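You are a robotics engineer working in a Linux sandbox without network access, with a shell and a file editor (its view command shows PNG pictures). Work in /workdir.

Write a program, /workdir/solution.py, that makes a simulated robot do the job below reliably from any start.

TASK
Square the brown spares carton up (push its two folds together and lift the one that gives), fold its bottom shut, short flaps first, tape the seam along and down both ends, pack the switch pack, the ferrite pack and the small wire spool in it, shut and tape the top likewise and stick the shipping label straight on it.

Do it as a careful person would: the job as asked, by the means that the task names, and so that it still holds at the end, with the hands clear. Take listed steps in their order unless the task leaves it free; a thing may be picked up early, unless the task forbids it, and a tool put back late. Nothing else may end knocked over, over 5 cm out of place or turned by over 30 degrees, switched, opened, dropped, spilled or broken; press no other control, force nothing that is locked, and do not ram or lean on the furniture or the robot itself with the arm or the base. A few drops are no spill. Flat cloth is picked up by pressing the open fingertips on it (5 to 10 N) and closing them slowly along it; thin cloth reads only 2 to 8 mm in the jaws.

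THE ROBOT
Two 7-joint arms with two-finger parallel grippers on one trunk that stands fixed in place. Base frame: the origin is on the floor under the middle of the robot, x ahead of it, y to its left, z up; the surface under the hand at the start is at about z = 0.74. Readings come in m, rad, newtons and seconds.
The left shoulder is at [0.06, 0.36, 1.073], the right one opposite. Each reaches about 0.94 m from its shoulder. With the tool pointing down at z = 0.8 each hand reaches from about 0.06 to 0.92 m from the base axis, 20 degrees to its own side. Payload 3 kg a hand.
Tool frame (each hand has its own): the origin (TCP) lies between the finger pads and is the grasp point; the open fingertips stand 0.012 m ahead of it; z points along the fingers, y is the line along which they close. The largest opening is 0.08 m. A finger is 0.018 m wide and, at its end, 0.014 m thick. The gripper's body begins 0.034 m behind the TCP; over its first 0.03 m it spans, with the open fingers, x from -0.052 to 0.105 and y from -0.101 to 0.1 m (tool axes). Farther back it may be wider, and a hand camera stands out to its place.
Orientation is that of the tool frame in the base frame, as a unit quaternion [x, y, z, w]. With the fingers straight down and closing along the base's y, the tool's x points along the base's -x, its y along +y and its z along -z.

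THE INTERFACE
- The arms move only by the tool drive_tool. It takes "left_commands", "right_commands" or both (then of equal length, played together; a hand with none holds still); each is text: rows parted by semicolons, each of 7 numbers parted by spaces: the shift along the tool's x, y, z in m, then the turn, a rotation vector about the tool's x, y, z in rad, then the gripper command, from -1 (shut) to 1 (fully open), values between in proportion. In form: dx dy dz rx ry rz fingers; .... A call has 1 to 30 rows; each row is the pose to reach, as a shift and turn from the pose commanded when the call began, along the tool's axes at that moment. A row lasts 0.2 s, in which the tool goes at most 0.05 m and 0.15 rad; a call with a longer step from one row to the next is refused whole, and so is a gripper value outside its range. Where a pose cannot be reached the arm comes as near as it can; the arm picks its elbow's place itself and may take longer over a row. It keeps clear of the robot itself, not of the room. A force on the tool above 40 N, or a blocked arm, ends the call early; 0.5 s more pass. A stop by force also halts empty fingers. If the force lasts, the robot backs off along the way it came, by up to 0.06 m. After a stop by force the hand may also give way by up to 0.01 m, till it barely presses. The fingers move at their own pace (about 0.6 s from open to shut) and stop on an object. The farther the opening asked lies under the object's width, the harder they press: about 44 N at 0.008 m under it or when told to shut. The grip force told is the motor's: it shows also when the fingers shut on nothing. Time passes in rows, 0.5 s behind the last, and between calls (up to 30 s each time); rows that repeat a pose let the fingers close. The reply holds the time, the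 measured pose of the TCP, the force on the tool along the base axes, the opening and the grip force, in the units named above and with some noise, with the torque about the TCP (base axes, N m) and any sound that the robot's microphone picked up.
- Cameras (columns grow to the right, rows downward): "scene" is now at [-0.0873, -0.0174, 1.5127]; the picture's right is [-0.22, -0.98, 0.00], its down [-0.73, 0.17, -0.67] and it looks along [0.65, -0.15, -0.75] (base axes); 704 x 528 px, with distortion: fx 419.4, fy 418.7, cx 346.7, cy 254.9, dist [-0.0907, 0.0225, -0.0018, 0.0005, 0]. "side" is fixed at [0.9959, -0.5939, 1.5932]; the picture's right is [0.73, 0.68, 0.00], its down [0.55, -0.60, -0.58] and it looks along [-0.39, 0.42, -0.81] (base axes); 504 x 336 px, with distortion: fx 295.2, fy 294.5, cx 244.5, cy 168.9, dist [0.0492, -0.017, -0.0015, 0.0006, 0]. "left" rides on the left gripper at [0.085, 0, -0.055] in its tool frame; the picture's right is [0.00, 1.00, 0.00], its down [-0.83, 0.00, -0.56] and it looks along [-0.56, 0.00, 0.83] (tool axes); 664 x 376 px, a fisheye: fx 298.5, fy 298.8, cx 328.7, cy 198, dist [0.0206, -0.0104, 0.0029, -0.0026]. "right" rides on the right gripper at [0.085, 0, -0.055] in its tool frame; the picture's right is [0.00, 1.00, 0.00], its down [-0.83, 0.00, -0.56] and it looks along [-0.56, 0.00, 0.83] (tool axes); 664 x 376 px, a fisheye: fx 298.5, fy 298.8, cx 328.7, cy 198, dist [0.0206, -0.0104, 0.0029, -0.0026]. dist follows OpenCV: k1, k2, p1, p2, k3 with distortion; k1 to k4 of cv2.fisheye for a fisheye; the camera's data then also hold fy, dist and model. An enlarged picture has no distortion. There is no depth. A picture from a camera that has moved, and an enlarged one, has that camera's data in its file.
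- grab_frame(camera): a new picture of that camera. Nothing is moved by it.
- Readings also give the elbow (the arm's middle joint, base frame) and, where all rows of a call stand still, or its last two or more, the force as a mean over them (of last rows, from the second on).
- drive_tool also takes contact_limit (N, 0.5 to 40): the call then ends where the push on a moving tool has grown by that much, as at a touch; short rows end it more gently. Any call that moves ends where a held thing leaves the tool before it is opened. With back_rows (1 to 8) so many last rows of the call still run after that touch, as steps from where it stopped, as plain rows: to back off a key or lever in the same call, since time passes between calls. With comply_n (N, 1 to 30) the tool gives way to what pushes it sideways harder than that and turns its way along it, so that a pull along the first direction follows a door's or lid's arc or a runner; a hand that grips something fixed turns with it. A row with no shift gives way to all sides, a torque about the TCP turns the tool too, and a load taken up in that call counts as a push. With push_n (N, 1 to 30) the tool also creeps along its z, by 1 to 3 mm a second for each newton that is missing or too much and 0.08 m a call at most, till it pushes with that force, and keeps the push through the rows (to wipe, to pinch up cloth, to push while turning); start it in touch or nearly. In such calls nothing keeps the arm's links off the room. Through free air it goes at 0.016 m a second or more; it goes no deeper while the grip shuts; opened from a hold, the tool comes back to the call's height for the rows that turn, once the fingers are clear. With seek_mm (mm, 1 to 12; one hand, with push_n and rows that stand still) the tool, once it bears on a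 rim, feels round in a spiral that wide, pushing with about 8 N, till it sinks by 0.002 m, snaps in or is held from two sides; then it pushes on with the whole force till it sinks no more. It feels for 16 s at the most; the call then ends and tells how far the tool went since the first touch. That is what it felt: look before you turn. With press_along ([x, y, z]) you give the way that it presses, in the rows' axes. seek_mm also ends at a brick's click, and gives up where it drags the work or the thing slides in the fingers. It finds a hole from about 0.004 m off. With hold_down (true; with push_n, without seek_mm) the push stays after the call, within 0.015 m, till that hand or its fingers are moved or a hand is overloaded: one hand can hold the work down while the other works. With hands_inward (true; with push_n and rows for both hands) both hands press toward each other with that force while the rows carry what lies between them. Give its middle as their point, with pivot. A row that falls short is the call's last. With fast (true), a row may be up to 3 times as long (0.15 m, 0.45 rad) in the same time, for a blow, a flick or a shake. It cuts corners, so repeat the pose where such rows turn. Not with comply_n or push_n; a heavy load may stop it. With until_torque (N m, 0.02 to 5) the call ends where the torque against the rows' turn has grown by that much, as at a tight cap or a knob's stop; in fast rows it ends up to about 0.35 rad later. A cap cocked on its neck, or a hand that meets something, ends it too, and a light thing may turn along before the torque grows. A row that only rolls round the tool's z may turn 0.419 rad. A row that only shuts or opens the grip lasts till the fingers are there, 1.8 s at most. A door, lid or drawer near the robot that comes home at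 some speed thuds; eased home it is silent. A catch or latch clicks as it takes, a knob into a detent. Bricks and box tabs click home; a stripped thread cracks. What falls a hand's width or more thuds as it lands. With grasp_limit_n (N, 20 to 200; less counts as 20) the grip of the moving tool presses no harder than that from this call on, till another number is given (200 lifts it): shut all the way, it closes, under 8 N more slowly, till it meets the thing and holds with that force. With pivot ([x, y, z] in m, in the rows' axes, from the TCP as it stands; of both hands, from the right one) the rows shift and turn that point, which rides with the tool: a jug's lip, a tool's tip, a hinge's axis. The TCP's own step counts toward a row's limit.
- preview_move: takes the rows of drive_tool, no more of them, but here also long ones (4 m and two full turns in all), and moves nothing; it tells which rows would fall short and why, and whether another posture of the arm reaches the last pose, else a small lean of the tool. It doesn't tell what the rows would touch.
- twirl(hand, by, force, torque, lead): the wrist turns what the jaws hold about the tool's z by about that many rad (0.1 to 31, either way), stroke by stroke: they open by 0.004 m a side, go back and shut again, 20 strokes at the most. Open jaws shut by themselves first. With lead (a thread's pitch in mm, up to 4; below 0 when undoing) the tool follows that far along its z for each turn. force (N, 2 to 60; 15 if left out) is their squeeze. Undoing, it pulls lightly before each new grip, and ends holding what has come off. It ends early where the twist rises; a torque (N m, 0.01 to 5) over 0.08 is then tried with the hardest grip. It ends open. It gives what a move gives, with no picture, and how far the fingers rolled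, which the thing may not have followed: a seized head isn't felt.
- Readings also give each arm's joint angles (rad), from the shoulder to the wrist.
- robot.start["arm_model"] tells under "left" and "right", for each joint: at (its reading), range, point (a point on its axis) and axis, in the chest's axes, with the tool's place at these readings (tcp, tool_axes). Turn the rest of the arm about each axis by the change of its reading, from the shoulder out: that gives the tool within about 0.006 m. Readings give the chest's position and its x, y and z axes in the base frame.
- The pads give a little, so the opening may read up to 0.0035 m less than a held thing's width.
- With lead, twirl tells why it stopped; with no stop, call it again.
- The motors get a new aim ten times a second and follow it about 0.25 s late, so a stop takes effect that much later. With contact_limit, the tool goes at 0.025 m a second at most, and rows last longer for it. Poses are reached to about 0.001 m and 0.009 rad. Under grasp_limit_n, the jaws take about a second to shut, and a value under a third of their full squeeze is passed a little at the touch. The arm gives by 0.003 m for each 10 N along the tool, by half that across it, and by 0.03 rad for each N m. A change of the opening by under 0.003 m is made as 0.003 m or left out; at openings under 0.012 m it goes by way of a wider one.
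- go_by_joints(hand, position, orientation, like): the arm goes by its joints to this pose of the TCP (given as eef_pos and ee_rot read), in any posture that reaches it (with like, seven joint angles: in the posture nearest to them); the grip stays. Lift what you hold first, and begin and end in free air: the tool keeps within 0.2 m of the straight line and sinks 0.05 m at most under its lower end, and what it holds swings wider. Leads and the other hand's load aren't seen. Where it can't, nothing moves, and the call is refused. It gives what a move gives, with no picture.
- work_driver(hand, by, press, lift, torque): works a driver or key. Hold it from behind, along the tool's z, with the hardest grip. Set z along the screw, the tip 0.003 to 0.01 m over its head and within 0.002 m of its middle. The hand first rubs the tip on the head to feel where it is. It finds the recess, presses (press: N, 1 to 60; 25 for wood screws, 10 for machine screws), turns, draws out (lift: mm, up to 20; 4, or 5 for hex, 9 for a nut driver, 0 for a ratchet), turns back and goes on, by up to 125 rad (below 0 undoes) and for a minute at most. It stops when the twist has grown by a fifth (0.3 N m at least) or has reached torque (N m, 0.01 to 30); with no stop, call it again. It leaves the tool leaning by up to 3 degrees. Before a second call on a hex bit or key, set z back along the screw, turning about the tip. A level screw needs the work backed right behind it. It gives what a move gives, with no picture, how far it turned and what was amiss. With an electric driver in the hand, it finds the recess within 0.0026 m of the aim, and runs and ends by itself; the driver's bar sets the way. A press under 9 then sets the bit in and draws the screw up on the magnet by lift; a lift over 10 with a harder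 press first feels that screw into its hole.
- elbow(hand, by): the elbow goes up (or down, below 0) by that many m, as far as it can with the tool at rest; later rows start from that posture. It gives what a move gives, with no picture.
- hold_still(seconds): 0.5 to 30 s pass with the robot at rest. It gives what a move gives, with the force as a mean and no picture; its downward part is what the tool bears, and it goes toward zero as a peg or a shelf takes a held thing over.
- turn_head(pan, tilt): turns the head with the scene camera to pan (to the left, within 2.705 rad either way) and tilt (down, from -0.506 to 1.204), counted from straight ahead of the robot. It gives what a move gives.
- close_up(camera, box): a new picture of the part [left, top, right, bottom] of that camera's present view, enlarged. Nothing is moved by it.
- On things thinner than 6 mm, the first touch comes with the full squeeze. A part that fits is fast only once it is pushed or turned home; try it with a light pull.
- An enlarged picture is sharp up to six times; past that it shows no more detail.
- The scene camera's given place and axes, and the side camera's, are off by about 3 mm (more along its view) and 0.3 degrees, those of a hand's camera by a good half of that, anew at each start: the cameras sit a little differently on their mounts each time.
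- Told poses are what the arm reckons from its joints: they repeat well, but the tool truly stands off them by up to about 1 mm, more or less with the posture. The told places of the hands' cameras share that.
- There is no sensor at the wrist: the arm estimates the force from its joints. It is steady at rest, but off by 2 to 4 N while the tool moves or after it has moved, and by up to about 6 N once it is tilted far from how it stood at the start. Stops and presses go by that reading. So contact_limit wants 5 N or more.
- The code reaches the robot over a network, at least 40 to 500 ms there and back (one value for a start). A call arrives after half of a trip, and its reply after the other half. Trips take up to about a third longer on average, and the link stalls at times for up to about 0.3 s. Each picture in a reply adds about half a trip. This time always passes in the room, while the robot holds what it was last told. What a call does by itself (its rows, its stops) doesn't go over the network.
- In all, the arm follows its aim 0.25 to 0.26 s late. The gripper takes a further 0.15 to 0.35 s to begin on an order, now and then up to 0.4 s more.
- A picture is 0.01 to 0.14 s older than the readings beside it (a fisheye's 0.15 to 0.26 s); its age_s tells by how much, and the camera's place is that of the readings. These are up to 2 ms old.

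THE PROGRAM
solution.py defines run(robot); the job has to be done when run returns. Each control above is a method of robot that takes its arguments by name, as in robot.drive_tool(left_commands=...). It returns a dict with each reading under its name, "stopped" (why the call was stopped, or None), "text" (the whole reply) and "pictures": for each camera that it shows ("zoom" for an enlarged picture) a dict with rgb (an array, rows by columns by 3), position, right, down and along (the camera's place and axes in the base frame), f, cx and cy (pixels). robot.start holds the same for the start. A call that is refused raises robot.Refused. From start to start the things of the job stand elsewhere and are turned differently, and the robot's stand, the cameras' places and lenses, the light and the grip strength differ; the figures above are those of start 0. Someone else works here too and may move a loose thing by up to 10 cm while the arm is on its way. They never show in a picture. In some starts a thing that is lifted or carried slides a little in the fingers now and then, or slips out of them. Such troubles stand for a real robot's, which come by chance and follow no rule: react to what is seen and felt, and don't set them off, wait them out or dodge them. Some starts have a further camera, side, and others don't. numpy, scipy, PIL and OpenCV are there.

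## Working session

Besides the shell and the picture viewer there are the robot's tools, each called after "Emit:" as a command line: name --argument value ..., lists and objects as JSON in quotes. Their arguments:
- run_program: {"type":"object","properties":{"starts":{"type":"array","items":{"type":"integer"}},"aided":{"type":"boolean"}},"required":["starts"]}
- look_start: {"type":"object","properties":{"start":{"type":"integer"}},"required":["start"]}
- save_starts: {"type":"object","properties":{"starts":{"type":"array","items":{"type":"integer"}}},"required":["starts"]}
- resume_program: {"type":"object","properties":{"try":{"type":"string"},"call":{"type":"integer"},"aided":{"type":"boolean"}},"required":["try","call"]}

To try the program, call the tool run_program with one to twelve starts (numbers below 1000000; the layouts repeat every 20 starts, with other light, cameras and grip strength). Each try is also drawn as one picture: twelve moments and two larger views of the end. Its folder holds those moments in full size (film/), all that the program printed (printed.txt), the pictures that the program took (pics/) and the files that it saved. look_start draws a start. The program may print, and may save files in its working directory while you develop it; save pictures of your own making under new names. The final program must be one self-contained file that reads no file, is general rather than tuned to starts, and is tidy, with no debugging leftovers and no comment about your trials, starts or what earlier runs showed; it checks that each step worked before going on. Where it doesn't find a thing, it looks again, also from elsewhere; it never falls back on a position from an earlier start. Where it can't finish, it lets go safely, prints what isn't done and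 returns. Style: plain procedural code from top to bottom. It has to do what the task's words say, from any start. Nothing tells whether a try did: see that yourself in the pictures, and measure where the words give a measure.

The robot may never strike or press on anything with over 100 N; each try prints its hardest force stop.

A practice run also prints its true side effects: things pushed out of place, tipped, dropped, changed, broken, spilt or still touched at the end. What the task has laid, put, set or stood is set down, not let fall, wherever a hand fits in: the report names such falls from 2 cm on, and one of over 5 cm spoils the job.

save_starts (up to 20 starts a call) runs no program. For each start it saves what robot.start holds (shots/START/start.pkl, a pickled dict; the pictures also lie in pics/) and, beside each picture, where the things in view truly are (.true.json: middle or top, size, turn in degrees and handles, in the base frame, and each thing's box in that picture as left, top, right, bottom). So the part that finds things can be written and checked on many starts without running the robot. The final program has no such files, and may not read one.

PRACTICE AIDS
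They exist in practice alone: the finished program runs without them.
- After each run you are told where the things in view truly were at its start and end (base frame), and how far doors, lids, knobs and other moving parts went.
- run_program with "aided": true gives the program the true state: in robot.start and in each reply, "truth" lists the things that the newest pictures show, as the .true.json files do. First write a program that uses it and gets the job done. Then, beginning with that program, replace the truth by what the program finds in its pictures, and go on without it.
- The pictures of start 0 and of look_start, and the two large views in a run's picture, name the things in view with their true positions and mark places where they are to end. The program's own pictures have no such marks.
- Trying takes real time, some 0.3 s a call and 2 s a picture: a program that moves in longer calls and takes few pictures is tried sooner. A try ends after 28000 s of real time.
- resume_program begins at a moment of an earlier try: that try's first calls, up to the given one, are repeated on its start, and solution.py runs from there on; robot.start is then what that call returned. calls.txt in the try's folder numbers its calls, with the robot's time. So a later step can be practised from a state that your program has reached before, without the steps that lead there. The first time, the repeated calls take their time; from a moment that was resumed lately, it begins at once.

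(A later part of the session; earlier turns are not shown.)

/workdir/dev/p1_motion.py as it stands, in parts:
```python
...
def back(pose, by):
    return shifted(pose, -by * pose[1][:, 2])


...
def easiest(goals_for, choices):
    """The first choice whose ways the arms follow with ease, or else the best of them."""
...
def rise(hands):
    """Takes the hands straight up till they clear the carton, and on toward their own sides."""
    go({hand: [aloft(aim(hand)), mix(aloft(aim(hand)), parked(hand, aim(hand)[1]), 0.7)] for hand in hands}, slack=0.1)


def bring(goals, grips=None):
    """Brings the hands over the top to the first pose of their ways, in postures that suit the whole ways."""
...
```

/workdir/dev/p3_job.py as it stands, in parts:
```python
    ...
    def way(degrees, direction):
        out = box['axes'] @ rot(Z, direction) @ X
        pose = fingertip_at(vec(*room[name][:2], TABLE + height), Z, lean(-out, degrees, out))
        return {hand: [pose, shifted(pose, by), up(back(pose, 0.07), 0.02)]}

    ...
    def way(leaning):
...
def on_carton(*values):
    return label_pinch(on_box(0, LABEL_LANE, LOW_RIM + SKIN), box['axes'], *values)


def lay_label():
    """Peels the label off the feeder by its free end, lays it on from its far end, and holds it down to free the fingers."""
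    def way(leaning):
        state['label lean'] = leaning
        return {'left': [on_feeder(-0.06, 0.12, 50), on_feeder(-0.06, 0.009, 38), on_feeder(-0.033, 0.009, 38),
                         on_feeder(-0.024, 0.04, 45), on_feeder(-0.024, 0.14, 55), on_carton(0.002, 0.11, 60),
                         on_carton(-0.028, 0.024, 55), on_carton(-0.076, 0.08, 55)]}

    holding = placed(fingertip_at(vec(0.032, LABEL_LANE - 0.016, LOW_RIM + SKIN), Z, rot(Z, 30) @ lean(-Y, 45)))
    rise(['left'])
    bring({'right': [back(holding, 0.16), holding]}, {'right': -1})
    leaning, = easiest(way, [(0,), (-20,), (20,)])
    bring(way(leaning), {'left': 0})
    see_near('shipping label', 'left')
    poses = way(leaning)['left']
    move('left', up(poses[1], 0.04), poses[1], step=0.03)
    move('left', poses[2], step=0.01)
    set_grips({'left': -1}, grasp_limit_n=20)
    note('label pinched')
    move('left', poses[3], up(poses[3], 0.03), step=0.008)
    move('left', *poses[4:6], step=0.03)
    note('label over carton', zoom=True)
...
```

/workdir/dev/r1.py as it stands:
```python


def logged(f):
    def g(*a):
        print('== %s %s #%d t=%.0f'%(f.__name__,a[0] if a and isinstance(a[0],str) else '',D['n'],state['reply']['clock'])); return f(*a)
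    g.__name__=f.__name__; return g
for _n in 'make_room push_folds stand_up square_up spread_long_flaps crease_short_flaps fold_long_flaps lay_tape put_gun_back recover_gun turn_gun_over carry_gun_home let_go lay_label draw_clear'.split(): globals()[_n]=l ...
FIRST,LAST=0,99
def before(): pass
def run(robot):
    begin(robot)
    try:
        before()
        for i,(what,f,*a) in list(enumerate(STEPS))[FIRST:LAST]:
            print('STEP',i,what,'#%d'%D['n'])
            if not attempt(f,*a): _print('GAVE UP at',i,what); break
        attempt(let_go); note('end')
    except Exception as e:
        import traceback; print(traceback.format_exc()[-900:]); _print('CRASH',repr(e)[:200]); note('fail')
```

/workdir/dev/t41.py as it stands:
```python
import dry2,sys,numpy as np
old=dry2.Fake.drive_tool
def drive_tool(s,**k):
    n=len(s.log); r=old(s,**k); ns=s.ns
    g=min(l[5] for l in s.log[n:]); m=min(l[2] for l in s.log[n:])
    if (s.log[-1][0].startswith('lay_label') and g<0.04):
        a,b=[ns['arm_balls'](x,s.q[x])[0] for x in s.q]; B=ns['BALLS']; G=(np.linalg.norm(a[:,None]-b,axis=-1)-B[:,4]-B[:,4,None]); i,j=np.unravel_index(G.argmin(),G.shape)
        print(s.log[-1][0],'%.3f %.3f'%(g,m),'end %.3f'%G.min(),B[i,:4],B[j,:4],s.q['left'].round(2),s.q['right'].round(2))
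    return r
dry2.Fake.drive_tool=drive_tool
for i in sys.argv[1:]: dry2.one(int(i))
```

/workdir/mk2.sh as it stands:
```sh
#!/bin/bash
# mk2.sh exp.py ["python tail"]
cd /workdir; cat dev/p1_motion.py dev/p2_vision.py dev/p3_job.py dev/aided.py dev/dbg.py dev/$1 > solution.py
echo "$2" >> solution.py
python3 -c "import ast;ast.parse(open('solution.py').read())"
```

```bash
cd /workdir; export OMP_NUM_THREADS=1; python3 - <<'E'
import sys; sys.path.insert(0,'dev'); from ed import *
sub(3,("""on_carton(-0.028, 0.024, 55), on_carton(-0.076, 0.08, 55)]}
""","""on_carton(-0.028, 0.024, 55), on_carton(-0.076, 0.08, 55)],
                'right': [back(holding, 0.16)] * 6 + [holding] * 2}
"""),("""    rise(['left'])
    bring({'right': [back(holding, 0.16), holding]}, {'right': -1})
    leaning, = easiest(way, [(0,), (-20,), (20,)])
    bring(way(leaning), {'left': 0})
""","""    leaning, = easiest(way, [(0,), (-20,), (20,)])
    bring(way(leaning), {'left': 0, 'right': -1})
"""))
E
cd dev;  (TILT=13.5 python3 t41.py 7 0 1 3 19 13 > /tmp/d0.txt 2>&1 &); TILT=13.5 python3 t41.py 8 16 2 11 15 17| cut -c1-220; sleep 3; cat /tmp/d0.txt | cut -c1-220
```

```text
8 [0.452, -0.062] t=878 take_gun=2.1* take_gun=1.5* jumps 29 
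     lay_tape:r4=-0.023 roll:r4=-0.019
lay_label 0.016 0.767 end 0.016 [ 7.    0.    0.08 -0.07] [ 7.    -0.036  0.    -0.068] [[ 1.18  0.65 -0.17  1.71 -0.58  1.17  0.29]] [[-0.67  0.96  1.08  1.97 -0.18  1.1  -1.99]]
lay_label 0.017 0.751 end 0.021 [ 7.    -0.036  0.    -0.068] [ 7.    0.    0.08 -0.07] [[ 1.18  0.65 -0.17  1.71 -0.58  1.17  0.29]] [[-0.66  0.98  1.06  1.97 -0.19  1.09 -2.  ]]
lay_label 0.021 0.751 end 0.021 [ 7.    -0.036  0.    -0.068] [ 7.    0.    0.08 -0.07] [[ 1.18  0.65 -0.17  1.71 -0.58  1.17  0.29]] [[-0.66  0.98  1.06  1.97 -0.19  1.09 -2.  ]]
lay_label 0.021 1.075 end 0.021 [ 7.    -0.036  0.    -0.068] [ 7.    0.    0.08 -0.07] [[ 1.18  0.65 -0.17  1.71 -0.58  1.17  0.29]] [[-0.66  0.98  1.06  1.97 -0.19  1.09 -2.  ]]
lay_label 0.023 1.077 end 0.054 [ 7.    0.    0.08 -0.07] [ 7.    0.    0.08 -0.07] [[ 1.22  0.63 -0.15  1.72 -0.56  1.2   0.33]] [[-0.66  0.98  1.06  1.97 -0.19  1.09 -2.  ]]
16 [0.479, -0.062] t=868 take_gun=0.9* jumps 27 
     lay_tape:r4=0.018 roll:r4=0.022 lay_label:gap=0.016
lay_label 0.030 0.795 end 0.030 [ 7.    0.    0.08 -0.07] [ 7.    -0.036  0.    -0.068] [[-1.26 -1.39  1.89  1.74  1.2   0.65 -1.19]] [[ 0.12  0.68  0.04  1.68  0.72  1.25 -2.39]]
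lay_label 0.031 1.026 end 0.036 [ 7.    0.    0.08 -0.07] [ 7.    -0.036  0.    -0.068] [[-1.26 -1.39  1.89  1.74  1.2   0.65 -1.19]] [[ 0.12  0.7   0.04  1.68  0.72  1.24 -2.4 ]]
lay_label 0.036 1.026 end 0.036 [ 7.    0.    0.08 -0.07] [ 7.    -0.036  0.    -0.068] [[-1.26 -1.39  1.89  1.74  1.2   0.65 -1.19]] [[ 0.12  0.7   0.04  1.68  0.72  1.24 -2.4 ]]
lay_label 0.036 0.342 end 0.036 [ 7.    0.    0.08 -0.07] [ 7.    -0.036  0.    -0.068] [[-1.26 -1.39  1.89  1.74  1.2   0.65 -1.19]] [[ 0.12  0.7   0.04  1.68  0.72  1.24 -2.4 ]]
lay_label 0.038 0.343 end 0.068 [ 7.    0.    0.08 -0.07] [ 7.    -0.036  0.    -0.068] [[-1.15 -1.37  1.87  1.84  1.2   0.65 -1.16]] [[ 0.12  0.7   0.04  1.68  0.72  1.24 -2.4 ]]
2 [0.657, -0.102] t=851  jumps 20 
     lay_tape:r4=0.039 roll:r4=0.046 slide/b:l7=-0.045
lay_label 0.030 0.897 end 0.030 [ 7.    0.    0.08 -0.07] [ 7.    -0.036  0.    -0.068] [[ 1.    0.72  0.05  1.59 -0.86  0.89  0.37]] [[-0.75  0.82  0.94  1.96 -0.04  1.18 -2.2 ]]
lay_label 0.031 0.894 end 0.036 [ 7.    0.    0.08 -0.07] [ 7.    -0.036  0.    -0.068] [[ 1.    0.72  0.05  1.59 -0.86  0.89  0.37]] [[-0.74  0.83  0.93  1.95 -0.05  1.17 -2.21]]
lay_label 0.036 0.894 end 0.036 [ 7.    0.    0.08 -0.07] [ 7.    -0.036  0.    -0.068] [[ 1.    0.72  0.05  1.59 -0.86  0.89  0.37]] [[-0.74  0.83  0.93  1.95 -0.05  1.17 -2.21]]
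lay_label 0.036 0.995 end 0.036 [ 7.    0.    0.08 -0.07] [ 7.    -0.036  0.    -0.068] [[ 1.    0.72  0.05  1.59 -0.86  0.89  0.37]] [[-0.74  0.83  0.93  1.95 -0.05  1.17 -2.21]]
lay_label 0.038 0.997 end 0.068 [ 7.    0.    0.08 -0.07] [ 7.    -0.036  0.    -0.068] [[ 1.04  0.7   0.07  1.62 -0.85  0.93  0.42]] [[-0.74  0.83  0.93  1.95 -0.05  1.17 -2.21]]
11 [0.528, -0.166] t=864  jumps 27 
     
lay_label 0.030 0.898 end 0.030 [ 7.    0.    0.08 -0.07] [ 7.    -0.036  0.    -0.068] [[-1.12 -1.42  1.84  1.87  1.21  0.71 -1.07]] [[ 0.17  0.62  0.05  1.79  0.7   1.24 -2.44]]
lay_label 0.031 1.087 end 0.036 [ 7.    0.    0.08 -0.07] [ 7.    -0.036  0.    -0.068] [[-1.12 -1.42  1.84  1.87  1.21  0.71 -1.07]] [[ 0.17  0.64  0.05  1.78  0.71  1.23 -2.45]]
lay_label 0.036 1.087 end 0.036 [ 7.    0.    0.08 -0.07] [ 7.    -0.036  0.    -0.068] [[-1.12 -1.42  1.84  1.87  1.21  0.71 -1.07]] [[ 0.17  0.64  0.05  1.78  0.71  1.23 -2.45]]
lay_label 0.036 0.307 end 0.036 [ 7.    0.    0.08 -0.07] [ 7.    -0.036  0.    -0.068] [[-1.12 -1.42  1.84  1.87  1.21  0.71 -1.07]] [[ 0.17  0.64  0.05  1.78  0.71  1.23 -2.45]]
lay_label 0.038 0.308 end 0.068 [ 7.    0.    0.08 -0.07] [ 7.    -0.036  0.    -0.068] [[-1.02 -1.41  1.82  1.94  1.19  0.73 -1.03]] [[ 0.17  0.64  0.05  1.78  0.71  1.23 -2.45]]
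15 [0.619, -0.082] t=818 take_gun=1.6* take_gun=0.7* jumps 18 
     lay_tape:r4=-0.009 roll:r4=-0.002
lay_label 0.030 0.868 end 0.030 [ 7.    0.    0.08 -0.07] [ 7.    -0.036  0.    -0.068] [[ 0.22  1.1   1.05  1.55 -1.68  1.25  0.33]] [[ 0.17  0.6  -0.11  1.81  0.71  1.33 -2.56]]
lay_label 0.031 1.074 end 0.036 [ 7.    0.    0.08 -0.07] [ 7.    -0.036  0.    -0.068] [[ 0.22  1.1   1.05  1.55 -1.68  1.25  0.33]] [[ 0.16  0.62 -0.11  1.81  0.71  1.32 -2.57]]
lay_label 0.036 1.074 end 0.036 [ 7.    0.    0.08 -0.07] [ 7.    -0.036  0.    -0.068] [[ 0.22  1.1   1.05  1.55 -1.68  1.25  0.33]] [[ 0.16  0.62 -0.11  1.81  0.71  1.32 -2.57]]
lay_label 0.036 0.629 end 0.036 [ 7.    0.    0.08 -0.07] [ 7.    -0.036  0.    -0.068] [[ 0.22  1.1   1.05  1.55 -1.68  1.25  0.33]] [[ 0.16  0.62 -0.11  1.81  0.71  1.32 -2.57]]
lay_label 0.038 0.631 end 0.068 [ 7.    0.    0.08 -0.07] [ 7.    -0.036  0.    -0.068] [[ 0.23  1.06  1.08  1.62 -1.66  1.29  0.39]] [[ 0.16  0.62 -0.11  1.81  0.71  1.32 -2.57]]
17 [0.622, -0.168] t=850  jumps 23 
     lay_tape:r4=0.089 roll:r4=0.093 tape_is_w:missl=0.028
lay_label 0.030 0.919 end 0.030 [ 7.    0.    0.08 -0.07] [ 7.    -0.036  0.    -0.068] [[ 0.01  0.81  1.05  1.99 -1.54  1.2   0.63]] [[ 0.33  0.59 -0.02  1.83  0.7   1.28 -2.52]]
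lay_label 0.031 1.118 end 0.036 [ 7.    0.    0.08 -0.07] [ 7.    -0.036  0.    -0.068] [[ 0.01  0.81  1.05  1.99 -1.54  1.2   0.63]] [[ 0.33  0.61 -0.02  1.83  0.7   1.27 -2.53]]
lay_label 0.036 1.118 end 0.036 [ 7.    0.    0.08 -0.07] [ 7.    -0.036  0.    -0.068] [[ 0.01  0.81  1.05  1.99 -1.54  1.2   0.63]] [[ 0.33  0.61 -0.02  1.83  0.7   1.27 -2.53]]
lay_label 0.036 0.914 end 0.036 [ 7.    0.    0.08 -0.07] [ 7.    -0.036  0.    -0.068] [[ 0.01  0.81  1.05  1.99 -1.54  1.2   0.63]] [[ 0.33  0.61 -0.02  1.83  0.7   1.27 -2.53]]
lay_label 0.038 0.915 end 0.062 [4.   0.   0.08 0.  ] [ 4.    0.    0.08 -0.13] [[ 0.04  0.79  1.08  2.02 -1.51  1.24  0.68]] [[ 0.33  0.61 -0.02  1.83  0.7   1.27 -2.53]]
7 [0.522, -0.044] t=910 take_gun=0.9* jumps 28 
     lay_tape:r4=0.017 roll:r4=0.023
lay_label 0.030 0.841 end 0.030 [ 7.    0.    0.08 -0.07] [ 7.    -0.036  0.    -0.068] [[ 0.37  1.08  0.93  1.41 -1.58  1.19  0.28]] [[ 0.14  0.6  -0.15  1.81  0.7   1.36 -2.59]]
lay_label 0.031 1.043 end 0.036 [ 7.    0.    0.08 -0.07] [ 7.    -0.036  0.    -0.068] [[ 0.37  1.08  0.93  1.41 -1.58  1.19  0.28]] [[ 0.14  0.63 -0.15  1.8   0.71  1.35 -2.6 ]]
lay_label 0.036 1.043 end 0.036 [ 7.    0.    0.08 -0.07] [ 7.    -0.036  0.    -0.068] [[ 0.37  1.08  0.93  1.41 -1.58  1.19  0.28]] [[ 0.14  0.63 -0.15  1.8   0.71  1.35 -2.6 ]]
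lay_label 0.036 0.645 end 0.036 [ 7.    0.    0.08 -0.07] [ 7.    -0.036  0.    -0.068] [[ 0.37  1.08  0.93  1.41 -1.58  1.19  0.28]] [[ 0.14  0.63 -0.15  1.8   0.71  1.35 -2.6 ]]
lay_label 0.038 0.648 end 0.068 [ 7.    0.    0.08 -0.07] [ 7.    -0.036  0.    -0.068] [[ 0.37  1.04  0.95  1.49 -1.56  1.22  0.34]] [[ 0.14  0.63 -0.15  1.8   0.71  1.35 -2.6 ]]
0 [0.625, -0.314] t=894  jumps 24 
     tape_is_w:missl=0.005
lay_label 0.030 0.882 end 0.030 [ 7.    0.    0.08 -0.07] [ 7.    -0.036  0.    -0.068] [[ 1.2   0.82 -0.17  1.45 -0.64  0.88  0.26]] [[-0.82  0.82  0.96  1.96 -0.08  1.22 -2.23]]
lay_label 0.031 0.888 end 0.036 [ 7.    0.    0.08 -0.07] [ 7.    -0.036  0.    -0.068] [[ 1.2   0.82 -0.17  1.45 -0.64  0.88  0.26]] [[-0.81  0.84  0.94  1.96 -0.09  1.2  -2.23]]
lay_label 0.036 0.888 end 0.036 [ 7.    0.    0.08 -0.07] [ 7.    -0.036  0.    -0.068] [[ 1.2   0.82 -0.17  1.45 -0.64  0.88  0.26]] [[-0.81  0.84  0.94  1.96 -0.09  1.2  -2.23]]
lay_label 0.036 0.854 end 0.036 [ 7.    0.    0.08 -0.07] [ 7.    -0.036  0.    -0.068] [[ 1.2   0.82 -0.17  1.45 -0.64  0.88  0.26]] [[-0.81  0.84  0.94  1.96 -0.09  1.2  -2.23]]
lay_label 0.038 0.856 end 0.068 [ 7.    0.    0.08 -0.07] [ 7.    -0.036  0.    -0.068] [[ 1.24  0.79 -0.16  1.48 -0.64  0.92  0.3 ]] [[-0.81  0.84  0.94  1.96 -0.09  1.2  -2.23]]
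1 [0.511, -0.291] t=898  jumps 23 
     see_stand/b:l6=0.041
lay_label 0.030 0.938 end 0.030 [ 7.    0.    0.08 -0.07] [ 7.    -0.036  0.    -0.068] [[ 1.28  0.8  -0.21  1.48 -0.58  0.93  0.32]] [[-0.86  0.77  0.99  2.06 -0.08  1.2  -2.27]]
lay_label 0.031 0.938 end 0.036 [ 7.    0.    0.08 -0.07] [ 7.    -0.036  0.    -0.068] [[ 1.28  0.8  -0.21  1.48 -0.58  0.93  0.32]] [[-0.85  0.79  0.97  2.06 -0.09  1.19 -2.27]]
lay_label 0.036 0.938 end 0.036 [ 7.    0.    0.08 -0.07] [ 7.    -0.036  0.    -0.068] [[ 1.28  0.8  -0.21  1.48 -0.58  0.93  0.32]] [[-0.85  0.79  0.97  2.06 -0.09  1.19 -2.27]]
lay_label 0.036 0.880 end 0.036 [ 7.    0.    0.08 -0.07] [ 7.    -0.036  0.    -0.068] [[ 1.28  0.8  -0.21  1.48 -0.58  0.93  0.32]] [[-0.85  0.79  0.97  2.06 -0.09  1.19 -2.27]]
lay_label 0.038 0.880 end 0.061 [ 6.    0.    0.   -0.04] [1.   0.   0.   0.06] [[ 1.33  0.79 -0.2   1.48 -0.58  0.97  0.36]] [[-0.85  0.79  0.97  2.06 -0.09  1.19 -2.27]]
3 [0.474, -0.203] t=889 turn_over=2.9* jumps 27 
     turn_over/b:l5=0.072 turn_over:l5=0.044 see_stand/b:l5=0.057
lay_label 0.030 0.934 end 0.030 [ 7.    0.    0.08 -0.07] [ 7.    -0.036  0.    -0.068] [[ 1.29  0.81 -0.22  1.48 -0.58  0.92  0.32]] [[-0.86  0.77  0.98  2.05 -0.08  1.21 -2.27]]
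lay_label 0.031 0.935 end 0.036 [ 7.    0.    0.08 -0.07] [ 7.    -0.036  0.    -0.068] [[ 1.29  0.81 -0.22  1.48 -0.58  0.92  0.32]] [[-0.84  0.79  0.96  2.05 -0.09  1.19 -2.27]]
lay_label 0.036 0.935 end 0.036 [ 7.    0.    0.08 -0.07] [ 7.    -0.036  0.    -0.068] [[ 1.29  0.81 -0.22  1.48 -0.58  0.92  0.32]] [[-0.84  0.79  0.96  2.05 -0.09  1.19 -2.27]]
lay_label 0.036 0.878 end 0.036 [ 7.    0.    0.08 -0.07] [ 7.    -0.036  0.    -0.068] [[ 1.29  0.81 -0.22  1.48 -0.58  0.92  0.32]] [[-0.84  0.79  0.96  2.05 -0.09  1.19 -2.27]]
lay_label 0.038 0.879 end 0.063 [ 6.    0.    0.   -0.04] [1.   0.   0.   0.06] [[ 1.33  0.79 -0.21  1.48 -0.57  0.97  0.35]] [[-0.84  0.79  0.96  2.05 -0.09  1.19 -2.27]]
19 [0.476, -0.219] t=891 turn_over=2.5* jumps 27 
     stand_up:gap=0.017 turn_over/b:l5=0.082 turn_over:l5=0.052 see_stand/b:l5=0.073
lay_label 0.030 0.892 end 0.030 [ 7.    0.    0.08 -0.07] [ 7.    -0.036  0.    -0.068] [[-1.14 -1.3   1.91  1.99  1.25  0.57 -1.25]] [[ 0.19  0.66  0.1   1.73  0.73  1.19 -2.36]]
lay_label 0.031 1.049 end 0.036 [ 7.    0.    0.08 -0.07] [ 7.    -0.036  0.    -0.068] [[-1.14 -1.3   1.91  1.99  1.25  0.57 -1.25]] [[ 0.19  0.68  0.1   1.73  0.73  1.17 -2.37]]
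lay_label 0.036 1.049 end 0.036 [ 7.    0.    0.08 -0.07] [ 7.    -0.036  0.    -0.068] [[-1.14 -1.3   1.91  1.99  1.25  0.57 -1.25]] [[ 0.19  0.68  0.1   1.73  0.73  1.17 -2.37]]
lay_label 0.036 0.430 end 0.036 [ 7.    0.    0.08 -0.07] [ 7.    -0.036  0.    -0.068] [[-1.14 -1.3   1.91  1.99  1.25  0.57 -1.25]] [[ 0.19  0.68  0.1   1.73  0.73  1.17 -2.37]]
lay_label 0.038 0.431 end 0.068 [ 7.    0.    0.08 -0.07] [ 7.    -0.036  0.    -0.068] [[-1.03 -1.28  1.88  2.08  1.23  0.57 -1.21]] [[ 0.19  0.68  0.1   1.73  0.73  1.17 -2.37]]
13 [0.628, -0.036] t=820 take_gun=2.2* take_gun=0.8* jumps 19 
     lay_tape:r4=0.001 roll:r4=0.007
```

```bash
cd /workdir; sed -i 's/easiest(way, \[(0,), (-20,), (20,)\])/easiest(way, [(0,), (20,), (-20,)])/' dev/p3_job.py; ./mk2.sh r1.py; cat sl.sh tr.sh
```

```text
#!/bin/bash
# sl.sh run [from] [n] : short log
grep -v "heard: rip'\]$\|heard: snap'\]$\|^  File\|^    [a-z~ ]\|^  ~\|^Trace\|^Trouble" /workdir/runs/$1/log.txt | sed -E 's/ L \[[^]]*\] \[[^]]*\] w[0-9.]+ R/ R/; s/ (bb|bt|bw|fb|ft|lb|lt|lw|rb|rt|rw)=-?[0-9]+//g; s/the commanded pose is now the measured one//; s/  +/ /g; s/\(the readings are from after the stop\)//' | tail -n +${2:-1} | head -${3:-80} | cut -c1-${4:-190}
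#!/bin/bash
# tr.sh run [before] [width]: context of troubles
grep -v "heard: rip.*'\]$\|heard: snap'\]$\|^Trouble\| roll -\| cut " /workdir/runs/$1/log.txt | sed -E 's/ (bb|bt|bw|fb|ft|lb|lt|lw|rb|rt|rw)=-?[0-9]+//g; s/the commanded pose is now the measured one//; s/  +/ /g; s/\(the readings are from after the stop\)//; s/a move ended early//' | grep -B${2:-4} "TROUBLE" | cut -c1-${3:-230}
```

Emit:
run_program --starts '[87,93,99,83,80,86,81,82,88,89,90,96]' --aided true

```text
start 87: the program ran to its end; ended at 899 s after 435 calls; force stops 1, the hardest at 40 N; side effects: none; picture: runs/085_start87/film.png
truly, at the start (base frame, m): brown spares carton middle [0.522, -0.044, 0.742], turned -83.0 degrees; switch pack middle [0.458, 0.153, 0.757], turned -65.0 degrees; brown spares carton inside top [0.483, -0.048, 0.818], turned -83.0 degrees; ferrite pack middle [0.569, 0.225, 0.756], turned -77.0 degrees; small wire spool middle [0.489, 0.333, 0.756], turned 83.0 degrees; shipping label middle [0.682, 0.27, 0.815], turned -68.0 degrees; brown spares carton back wall middle [0.54, -0.193, 0.751], turned to 178.0 degrees (shut 90.0, open 0.0); brown spares carton left wall middle [0.518, -0.009, 0.748], turned to 2.0 degrees (shut 90.0, open 0.0); brown spares carton back bottom flap middle [0.456, -0.202, 0.751], turned to 0.0 degrees (shut 90.0, open 0.0); brown spares carton front bottom flap middle [0.439, -0.054, 0.742], turned to 0.0 degrees (shut 90.0, open 0.0); brown spares carton left bottom flap middle [0.439, -0.018, 0.748], turned to 0.0 degrees (shut 90.0, open 0.0); brown spares carton back top flap middle [0.623, -0.183, 0.751], turned to 0.0 degrees (shut 90.0, open 0.0); brown spares carton front top flap middle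 [0.606, -0.034, 0.742], turned to 0.0 degrees (shut 90.0, open 0.0); brown spares carton left top flap middle [0.598, 0.0, 0.748], turned to 0.0 degrees (shut 90.0, open 0.0); brown spares carton right wall middle [0.544, -0.228, 0.744], turned to 2.0 degrees (shut 90.0, open 0.0); brown spares carton right bottom flap middle [0.464, -0.237, 0.744], turned to -0.0 degrees (shut 90.0, open 0.0)
truly, at the end (base frame, m): brown spares carton middle [0.543, -0.21, 0.787], turned -161.0 degrees; switch pack middle [0.565, -0.121, 0.764], turned 19.0 degrees; brown spares carton inside top [0.518, -0.138, 0.748], turned -161.0 degrees; ferrite pack middle [0.465, -0.154, 0.763], turned -161.0 degrees; small wire spool middle [0.562, 0.068, 0.756], turned 122.0 degrees; shipping label middle [0.682, 0.27, 0.815], turned -68.0 degrees
truly, parts that move: brown spares carton back wall turns from 90 (shut) to 0 (open) degrees: 178 at the start, 45 to 178 on the way, 92.5 at the end; brown spares carton left wall turns from 90 (shut) to 0 (open) degrees: 2 at the start, 2 to 135 on the way, 87.5 at the end; brown spares carton back bottom flap turns from 90 (shut) to 0 (open) degrees: 0 at the start, -102.8 to 90.3 on the way, 90 at the end; brown spares carton front bottom flap turns from 90 (shut) to 0 (open) degrees: 0 at the start, -102.7 to 90.3 on the way, 90 at the end; brown spares carton left bottom flap turns from 90 (shut) to 0 (open) degrees: 0 at the start, 0 to 90 on the way, 89.7 at the end; brown spares carton back top flap turns from 90 (shut) to 0 (open) degrees: 0 at the start, -105.1 to 5.9 on the way, -49.2 at the end; brown spares carton front top flap turns from 90 (shut) to 0 (open) degrees: 0 at the start, -106.1 to 2.2 on the way, -54 at the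 end; brown spares carton left top flap turns from 90 (shut) to 0 (open) degrees: 0 at the start, -1.7 to 0.3 on the way, -1.2 at the end
TROUBLE a move ended early (stopped in row 3 (left hand): the force on the tool passed its limit at 40 N (the  #247
TROUBLE a move ended early (stopped in row 12 (left hand): the held thing left the tool; the commanded pose is #308
TROUBLE the hand has no room at the small wire spool #336
TROUBLE the hand has no room at the small wire spool #368
TROUBLE the hand has no room at the small wire spool #396
TROUBLE the hand has no room at the small wire spool #424
GAVE UP at 6 packing the small wire spool

start 93: the program ran to its end; ended at 1012 s after 485 calls; force stops 0; side effects: spares label is still touched; picture: runs/085_start93/film.png
truly, at the start (base frame, m): brown spares carton middle [0.628, -0.036, 0.742], turned -95.0 degrees; switch pack middle [0.533, 0.183, 0.757], turned -74.0 degrees; brown spares carton inside top [0.589, -0.033, 0.818], turned -95.0 degrees; ferrite pack middle [0.643, 0.172, 0.756], turned 21.0 degrees; small wire spool middle [0.529, 0.293, 0.756], turned 83.0 degrees; shipping label middle [0.741, 0.252, 0.815], turned -84.0 degrees; brown spares carton front bottom flap middle [0.545, -0.029, 0.742], turned to 0.0 degrees (shut 90.0, open 0.0); brown spares carton left bottom flap middle [0.552, 0.006, 0.748], turned to 0.0 degrees (shut 90.0, open 0.0); brown spares carton back bottom flap middle [0.532, -0.178, 0.751], turned to 0.0 degrees (shut 90.0, open 0.0); brown spares carton left wall middle [0.632, -0.001, 0.748], turned to 2.0 degrees (shut 90.0, open 0.0); brown spares carton back wall middle [0.615, -0.185, 0.751], turned to 178.0 degrees (shut 90.0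, open 0.0); brown spares carton left top flap middle [0.711, -0.008, 0.748], turned to 0.0 degrees (shut 90.0, open 0.0); brown spares carton front top flap middle [0.712, -0.044, 0.742], turned to 0.0 degrees (shut 90.0, open 0.0); brown spares carton back top flap middle [0.699, -0.193, 0.751], turned to 0.0 degrees (shut 90.0, open 0.0); label feeder middle [0.774, 0.255, 0.777], turned -84.0 degrees
truly, at the end (base frame, m): brown spares carton middle [0.603, -0.174, 0.787], turned -170.0 degrees; shipping label middle [0.391, 0.545, 1.112], turned 89.0 degrees
truly, parts that move: brown spares carton front bottom flap turns from 90 (shut) to 0 (open) degrees: 0 at the start, -104 to 90.3 on the way, 90 at the end; brown spares carton left bottom flap turns from 90 (shut) to 0 (open) degrees: 0 at the start, 0 to 90.8 on the way, 89.7 at the end; brown spares carton back bottom flap turns from 90 (shut) to 0 (open) degrees: 0 at the start, -101.4 to 90.3 on the way, 90 at the end; brown spares carton left wall turns from 90 (shut) to 0 (open) degrees: 2 at the start, 2 to 135 on the way, 87.5 at the end; brown spares carton back wall turns from 90 (shut) to 0 (open) degrees: 178 at the start, 45 to 178 on the way, 92.5 at the end; brown spares carton left top flap turns from 90 (shut) to 0 (open) degrees: 0 at the start, -2.1 to 93.6 on the way, 89.9 at the end; brown spares carton front top flap turns from 90 (shut) to 0 (open) degrees: 0 at the start, -106.5 to 90.3 on the way, 90.2 at the end; brown spares carton back top flap turns from 90 (shut) to 0 (open) degrees: 0 at the start, -105.1 to 90.3 on the way, 90.2 at the end
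TROUBLE the label does not show on the carton #394
TROUBLE the shipping label is not where it was #414
TROUBLE the shipping label is not where it was #434
TROUBLE the shipping label is not where it was #454
TROUBLE the shipping label is not where it was #474
GAVE UP at 8 sticking the label on

start 99: the program ran to its end; ended at 1182 s after 561 calls; force stops 0; side effects: none; picture: runs/085_start99/film.png
truly, at the start (base frame, m): brown spares carton middle [0.477, -0.218, 0.742], turned -94.0 degrees; switch pack middle [0.37, 0.073, 0.757], turned 57.0 degrees; brown spares carton inside top [0.437, -0.216, 0.818], turned -94.0 degrees; ferrite pack middle [0.481, 0.042, 0.756], turned -93.0 degrees; small wire spool middle [0.435, 0.227, 0.756], turned 84.0 degrees; shipping label middle [0.571, 0.181, 0.815], turned -84.0 degrees; label feeder middle [0.603, 0.184, 0.777], turned -84.0 degrees; brown spares carton left top flap middle [0.559, -0.188, 0.748], turned to 0.0 degrees (shut 90.0, open 0.0); brown spares carton front top flap middle [0.56, -0.224, 0.742], turned to 0.0 degrees (shut 90.0, open 0.0); brown spares carton back top flap middle [0.551, -0.373, 0.751], turned to 0.0 degrees (shut 90.0, open 0.0); carton leaflet middle [0.835, -0.138, 0.873], turned -94.0 degrees; brown spares carton left wall middle [0.479, -0.183, 0.748], turned to 2.0 degrees (shut 90.0, open 0.0); brown spares carton back wall middle [0.467, -0.368, 0.751], turned to 178.0 degrees (shut 90.0, open 0.0); brown spares carton right wall middle [0.465, -0.403, 0.744], turned to 2.0 degrees (shut 90.0, open 0.0); brown spares carton left bottom flap middle [0.399, -0.178, 0.748], turned to 0.0 degrees (shut 90.0, open 0.0); brown spares carton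 front bottom flap middle [0.393, -0.213, 0.742], turned to 0.0 degrees (shut 90.0, open 0.0)
truly, at the end (base frame, m): brown spares carton middle [0.55, -0.337, 0.787], turned -157.0 degrees; shipping label middle [0.502, -0.234, 0.835], turned -67.0 degrees; red tape gun middle [0.505, -0.566, 0.769], turned -2.0 degrees; brown spares carton right top flap middle [0.448, -0.295, 0.829], turned to 89.9 degrees (shut 90.0, open 0.0)
truly, parts that move: brown spares carton left top flap turns from 90 (shut) to 0 (open) degrees: 0 at the start, -1.9 to 93.2 on the way, 89.8 at the end; brown spares carton front top flap turns from 90 (shut) to 0 (open) degrees: 0 at the start, -106 to 90.3 on the way, 90.2 at the end; brown spares carton back top flap turns from 90 (shut) to 0 (open) degrees: 0 at the start, -104.1 to 90.3 on the way, 90.2 at the end; brown spares carton left wall turns from 90 (shut) to 0 (open) degrees: 2 at the start, 2 to 135 on the way, 87.5 at the end; brown spares carton back wall turns from 90 (shut) to 0 (open) degrees: 178 at the start, 45 to 178 on the way, 92.5 at the end; brown spares carton right wall turns from 90 (shut) to 0 (open) degrees: 2 at the start, 2 to 135 on the way, 87.5 at the end; brown spares carton left bottom flap turns from 90 (shut) to 0 (open) degrees: 0 at the start, 0 to 90 on the way, 89.7 at the end; brown spares carton front bottom flap turns from 90 (shut) to 0 (open) degrees: 0 at the start, -104.2 to 90.3 on the way, 90 at the end
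TROUBLE the tape has a gap #178

start 83: the program ran to its end; ended at 1388 s after 621 calls; force stops 0; side effects: none; picture: runs/085_start83/film.png
truly, at the start (base frame, m): brown spares carton middle [0.474, -0.203, 0.742], turned -86.0 degrees; switch pack middle [0.352, -0.005, 0.757], turned -147.0 degrees; brown spares carton inside top [0.435, -0.206, 0.818], turned -86.0 degrees; ferrite pack middle [0.478, 0.002, 0.756], turned 39.0 degrees; small wire spool middle [0.45, 0.143, 0.756], turned 59.0 degrees; shipping label middle [0.589, 0.163, 0.815], turned -83.0 degrees; label feeder middle [0.622, 0.167, 0.777], turned -83.0 degrees; brown spares carton back top flap middle [0.569, -0.347, 0.751], turned to 0.0 degrees (shut 90.0, open 0.0); brown spares carton right top flap middle [0.567, -0.382, 0.744], turned to -0.0 degrees (shut 90.0, open 0.0); brown spares carton back wall middle [0.485, -0.353, 0.751], turned to 178.0 degrees (shut 90.0, open 0.0); brown spares carton right wall middle [0.488, -0.388, 0.744], turned to 2.0 degrees (shut 90.0, open 0.0); brown spares carton back bottom flap middle [0.402, -0.359, 0.751], turned to 0.0 degrees (shut 90.0, open 0.0); brown spares carton right bottom flap middle [0.408, -0.394, 0.744], turned to -0.0 degrees (shut 90.0, open 0.0); red tape gun middle [0.485, -0.597, 0.769], turned -16.0 degrees; brown spares carton front top flap middle [0.558, -0.197, 0.742], turned to 0.0 degrees (shut 90.0, open 0.0); brown spares carton left top flap middle [0.551, -0.162, 0.748], turned to 0.0 degrees (shut 90.0, open 0.0)
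truly, at the end (base frame, m): brown spares carton middle [0.535, -0.34, 0.861], turned 24.0 degrees; switch pack middle [0.352, -0.005, 0.757], turned -147.0 degrees; brown spares carton inside top [0.504, -0.27, 0.901], turned 24.0 degrees; ferrite pack middle [0.478, 0.002, 0.756], turned 39.0 degrees; small wire spool middle [0.45, 0.143, 0.756], turned 59.0 degrees; shipping label middle [0.589, 0.163, 0.815], turned -83.0 degrees; brown spares carton left bottom flap middle [0.44, -0.299, 0.903], turned to 90.0 degrees (shut 90.0, open 0.0); red tape gun middle [0.484, -0.584, 0.769], turned -12.0 degrees; brown spares carton front bottom flap middle [0.52, -0.305, 0.907], turned to 90.2 degrees (shut 90.0, open 0.0); brown spares carton left wall middle [0.404, -0.313, 0.861], turned to 87.5 degrees (shut 90.0, open 0.0)
truly, parts that move: brown spares carton back top flap turns from 90 (shut) to 0 (open) degrees: 0 at the start, -1.2 to 4 on the way, 0.8 at the end; brown spares carton right top flap turns from 90 (shut) to 0 (open) degrees: -0 at the start, -0 to 1.3 on the way, 1.1 at the end; brown spares carton back wall turns from 90 (shut) to 0 (open) degrees: 178 at the start, 45 to 178 on the way, 92.5 at the end; brown spares carton right wall turns from 90 (shut) to 0 (open) degrees: 2 at the start, 2 to 135 on the way, 87.5 at the end; brown spares carton back bottom flap turns from 90 (shut) to 0 (open) degrees: 0 at the start, -102 to 90.3 on the way, 90.3 at the end; brown spares carton right bottom flap turns from 90 (shut) to 0 (open) degrees: -0 at the start, -0 to 90 on the way, 90 at the end; brown spares carton front top flap turns from 90 (shut) to 0 (open) degrees: 0 at the start, -1.9 to 2.6 on the way, 0.9 at the end; brown spares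 carton left top flap turns from 90 (shut) to 0 (open) degrees: 0 at the start, -2 to 0 on the way, -1.1 at the end
TROUBLE the tape has a gap #178
TROUBLE the tape has a gap #288
TROUBLE the tape has a gap #387
TROUBLE the tape has a gap #499
TROUBLE the tape has a gap #610
GAVE UP at 2 shutting and taping the bottom

start 80: the program ran to its end; ended at 991 s after 509 calls; force stops 1, the hardest at 40 N; side effects: none; picture: runs/085_start80/film.png
truly, at the start (base frame, m): brown spares carton middle [0.625, -0.313, 0.742], turned -85.0 degrees; switch pack middle [0.493, -0.01, 0.757], turned -102.0 degrees; brown spares carton inside top [0.585, -0.317, 0.818], turned -85.0 degrees; ferrite pack middle [0.602, -0.034, 0.756], turned -157.0 degrees; small wire spool middle [0.588, 0.104, 0.756], turned 76.0 degrees; shipping label middle [0.716, 0.101, 0.815], turned -89.0 degrees; label feeder middle [0.749, 0.102, 0.777], turned -89.0 degrees; brown spares carton back bottom flap middle [0.554, -0.47, 0.751], turned to 0.0 degrees (shut 90.0, open 0.0); brown spares carton front bottom flap middle [0.541, -0.321, 0.742], turned to 0.0 degrees (shut 90.0, open 0.0); brown spares carton left bottom flap middle [0.542, -0.285, 0.748], turned to 0.0 degrees (shut 90.0, open 0.0); brown spares carton back wall middle [0.637, -0.463, 0.751], turned to 178.0 degrees (shut 90.0, open 0.0); brown spares carton left wall middle [0.622, -0.278, 0.748], turned to 2.0 degrees (shut 90.0, open 0.0); brown spares carton back top flap middle [0.721, -0.456, 0.751], turned to 0.0 degrees (shut 90.0, open 0.0); brown spares carton front top flap middle [0.708, -0.306, 0.742], turned to 0.0 degrees (shut 90.0, open 0.0); brown spares carton left top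 flap middle [0.702, -0.272, 0.748], turned to 0.0 degrees (shut 90.0, open 0.0); red tape gun middle [0.62, -0.641, 0.769], turned 10.0 degrees
truly, at the end (base frame, m): brown spares carton middle [0.592, -0.339, 0.787], turned -173.0 degrees; shipping label middle [0.58, -0.232, 0.835], turned -83.0 degrees
truly, parts that move: brown spares carton back bottom flap turns from 90 (shut) to 0 (open) degrees: 0 at the start, -102.9 to 90.3 on the way, 90 at the end; brown spares carton front bottom flap turns from 90 (shut) to 0 (open) degrees: 0 at the start, -103.2 to 90.3 on the way, 90 at the end; brown spares carton left bottom flap turns from 90 (shut) to 0 (open) degrees: 0 at the start, 0 to 90 on the way, 89.7 at the end; brown spares carton back wall turns from 90 (shut) to 0 (open) degrees: 178 at the start, 45 to 178 on the way, 92 at the end; brown spares carton left wall turns from 90 (shut) to 0 (open) degrees: 2 at the start, 2 to 135 on the way, 88 at the end; brown spares carton back top flap turns from 90 (shut) to 0 (open) degrees: 0 at the start, -104.4 to 90.3 on the way, 90.2 at the end; brown spares carton front top flap turns from 90 (shut) to 0 (open) degrees: 0 at the start, -104.8 to 90.3 on the way, 90.2 at the end; brown spares carton left top flap turns from 90 (shut) to 0 (open) degrees: 0 at the start, -2 to 93.7 on the way, 89.9 at the end
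TROUBLE a move ended early (stopped in row 10 (right hand): the held thing left the tool; the commanded pose i #361

start 86: the program ran to its end; ended at 313 s after 164 calls; force stops 4, the hardest at 52 N; side effects: none; picture: runs/085_start86/film.png
truly, at the start (base frame, m): brown spares carton middle [0.616, -0.208, 0.742], turned -78.0 degrees; switch pack middle [0.524, 0.015, 0.757], turned -35.0 degrees; brown spares carton inside top [0.578, -0.216, 0.818], turned -78.0 degrees; ferrite pack middle [0.645, 0.092, 0.756], turned 85.0 degrees; small wire spool middle [0.561, 0.18, 0.756], turned 86.0 degrees; shipping label middle [0.742, 0.15, 0.815], turned -90.0 degrees; brown spares carton left bottom flap middle [0.531, -0.19, 0.748], turned to 0.0 degrees (shut 90.0, open 0.0); brown spares carton front bottom flap middle [0.534, -0.225, 0.742], turned to 0.0 degrees (shut 90.0, open 0.0); label feeder middle [0.775, 0.15, 0.777], turned -90.0 degrees; brown spares carton back bottom flap middle [0.565, -0.372, 0.751], turned to 0.0 degrees (shut 90.0, open 0.0); brown spares carton left wall middle [0.609, -0.174, 0.748], turned to 2.0 degrees (shut 90.0, open 0.0); brown spares carton right bottom flap middle [0.576, -0.406, 0.744], turned to -0.0 degrees (shut 90.0, open 0.0); brown spares carton back wall middle [0.647, -0.355, 0.751], turned to 178.0 degrees (shut 90.0, open 0.0); brown spares carton right wall middle [0.654, -0.39, 0.744], turned to 2.0 degrees (shut 90.0, open 0.0); brown spares carton left top flap middle [0.687, -0.158, 0.748], turned to 0.0 degrees (shut 90.0, open 0.0); brown spares carton front top flap middle [0.698, -0.191, 0.742], turned to 0.0 degrees (shut 90.0, open 0.0)
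truly, at the end (base frame, m): brown spares carton middle [0.538, -0.167, 0.861], turned 5.0 degrees; switch pack middle [0.521, 0.036, 0.757], turned -24.0 degrees; brown spares carton inside top [0.531, -0.09, 0.901], turned 5.0 degrees; ferrite pack middle [0.645, 0.092, 0.756], turned 85.0 degrees; small wire spool middle [0.561, 0.18, 0.756], turned 86.0 degrees; shipping label middle [0.742, 0.15, 0.815], turned -90.0 degrees; red tape gun middle [0.612, -0.616, 0.769], turned -7.0 degrees
truly, parts that move: brown spares carton left bottom flap turns from 90 (shut) to 0 (open) degrees: 0 at the start, 0 to 89.3 on the way, 49.4 at the end; brown spares carton front bottom flap turns from 90 (shut) to 0 (open) degrees: 0 at the start, -104 to 0.1 on the way, -51.9 at the end; brown spares carton back bottom flap turns from 90 (shut) to 0 (open) degrees: 0 at the start, -102.6 to 27.4 on the way, -9 at the end; brown spares carton left wall turns from 90 (shut) to 0 (open) degrees: 2 at the start, 2 to 135 on the way, 79.8 at the end; brown spares carton right bottom flap turns from 90 (shut) to 0 (open) degrees: -0 at the start, -0 to 89.1 on the way, 49.9 at the end; brown spares carton back wall turns from 90 (shut) to 0 (open) degrees: 178 at the start, 45 to 178 on the way, 100.2 at the end; brown spares carton right wall turns from 90 (shut) to 0 (open) degrees: 2 at the start, 2 to 135 on the way, 79.8 at the end; brown spares carton left top flap turns from 90 (shut) to 0 (open) degrees: 0 at the start, -2 to 0 on the way, -1.3 at the end
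TROUBLE a move ended early (out of reach) #85
TROUBLE a move ended early (stopped in row 22 (left hand): the force on the tool passed its limit at 51 N (the #102
TROUBLE a move ended early (stopped in row 22 (left hand): the force on the tool passed its limit at 45 N (the #119
TROUBLE a move ended early (stopped in row 21 (left hand): the force on the tool passed its limit at 48 N (the #136
TROUBLE a move ended early (stopped in row 21 (left hand): the force on the tool passed its limit at 52 N (the #153
GAVE UP at 2 shutting and taping the bottom

start 81: the program ran to its end; ended at 818 s after 415 calls; force stops 5, the hardest at 62 N; side effects: none; picture: runs/085_start81/film.png
truly, at the start (base frame, m): brown spares carton middle [0.511, -0.291, 0.742], turned -93.0 degrees; switch pack middle [0.402, -0.052, 0.757], turned 120.0 degrees; brown spares carton inside top [0.472, -0.289, 0.818], turned -93.0 degrees; ferrite pack middle [0.552, -0.056, 0.756], turned 134.0 degrees; small wire spool middle [0.427, 0.105, 0.756], turned 120.0 degrees; shipping label middle [0.595, 0.088, 0.815], turned -87.0 degrees; label feeder middle [0.628, 0.09, 0.777], turned -87.0 degrees; brown spares carton back top flap middle [0.587, -0.445, 0.751], turned to 0.0 degrees (shut 90.0, open 0.0); brown spares carton back wall middle [0.503, -0.441, 0.751], turned to 178.0 degrees (shut 90.0, open 0.0); brown spares carton front top flap middle [0.595, -0.295, 0.742], turned to 0.0 degrees (shut 90.0, open 0.0); brown spares carton left top flap middle [0.593, -0.26, 0.748], turned to 0.0 degrees (shut 90.0, open 0.0); brown spares carton right wall middle [0.501, -0.476, 0.744], turned to 2.0 degrees (shut 90.0, open 0.0); brown spares carton left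 wall middle [0.513, -0.256, 0.748], turned to 2.0 degrees (shut 90.0, open 0.0); brown spares carton back bottom flap middle [0.419, -0.436, 0.751], turned to 0.0 degrees (shut 90.0, open 0.0); brown spares carton front bottom flap middle [0.427, -0.286, 0.742], turned to 0.0 degrees (shut 90.0, open 0.0); brown spares carton right bottom flap middle [0.421, -0.471, 0.744], turned to -0.0 degrees (shut 90.0, open 0.0)
truly, at the end (base frame, m): brown spares carton middle [0.547, -0.331, 0.787], turned -163.0 degrees; switch pack middle [0.573, -0.245, 0.764], turned -163.0 degrees; brown spares carton inside top [0.524, -0.258, 0.748], turned -163.0 degrees; ferrite pack middle [0.552, -0.056, 0.756], turned 134.0 degrees; small wire spool middle [0.427, 0.105, 0.756], turned 120.0 degrees; shipping label middle [0.596, 0.087, 0.815], turned -87.0 degrees; brown spares carton front top flap middle [0.556, -0.36, 0.856], turned to -53.8 degrees (shut 90.0, open 0.0); red tape gun middle [0.533, -0.629, 0.769], turned 5.0 degrees; brown spares carton right top flap middle [0.416, -0.291, 0.867], turned to 1.1 degrees (shut 90.0, open 0.0)
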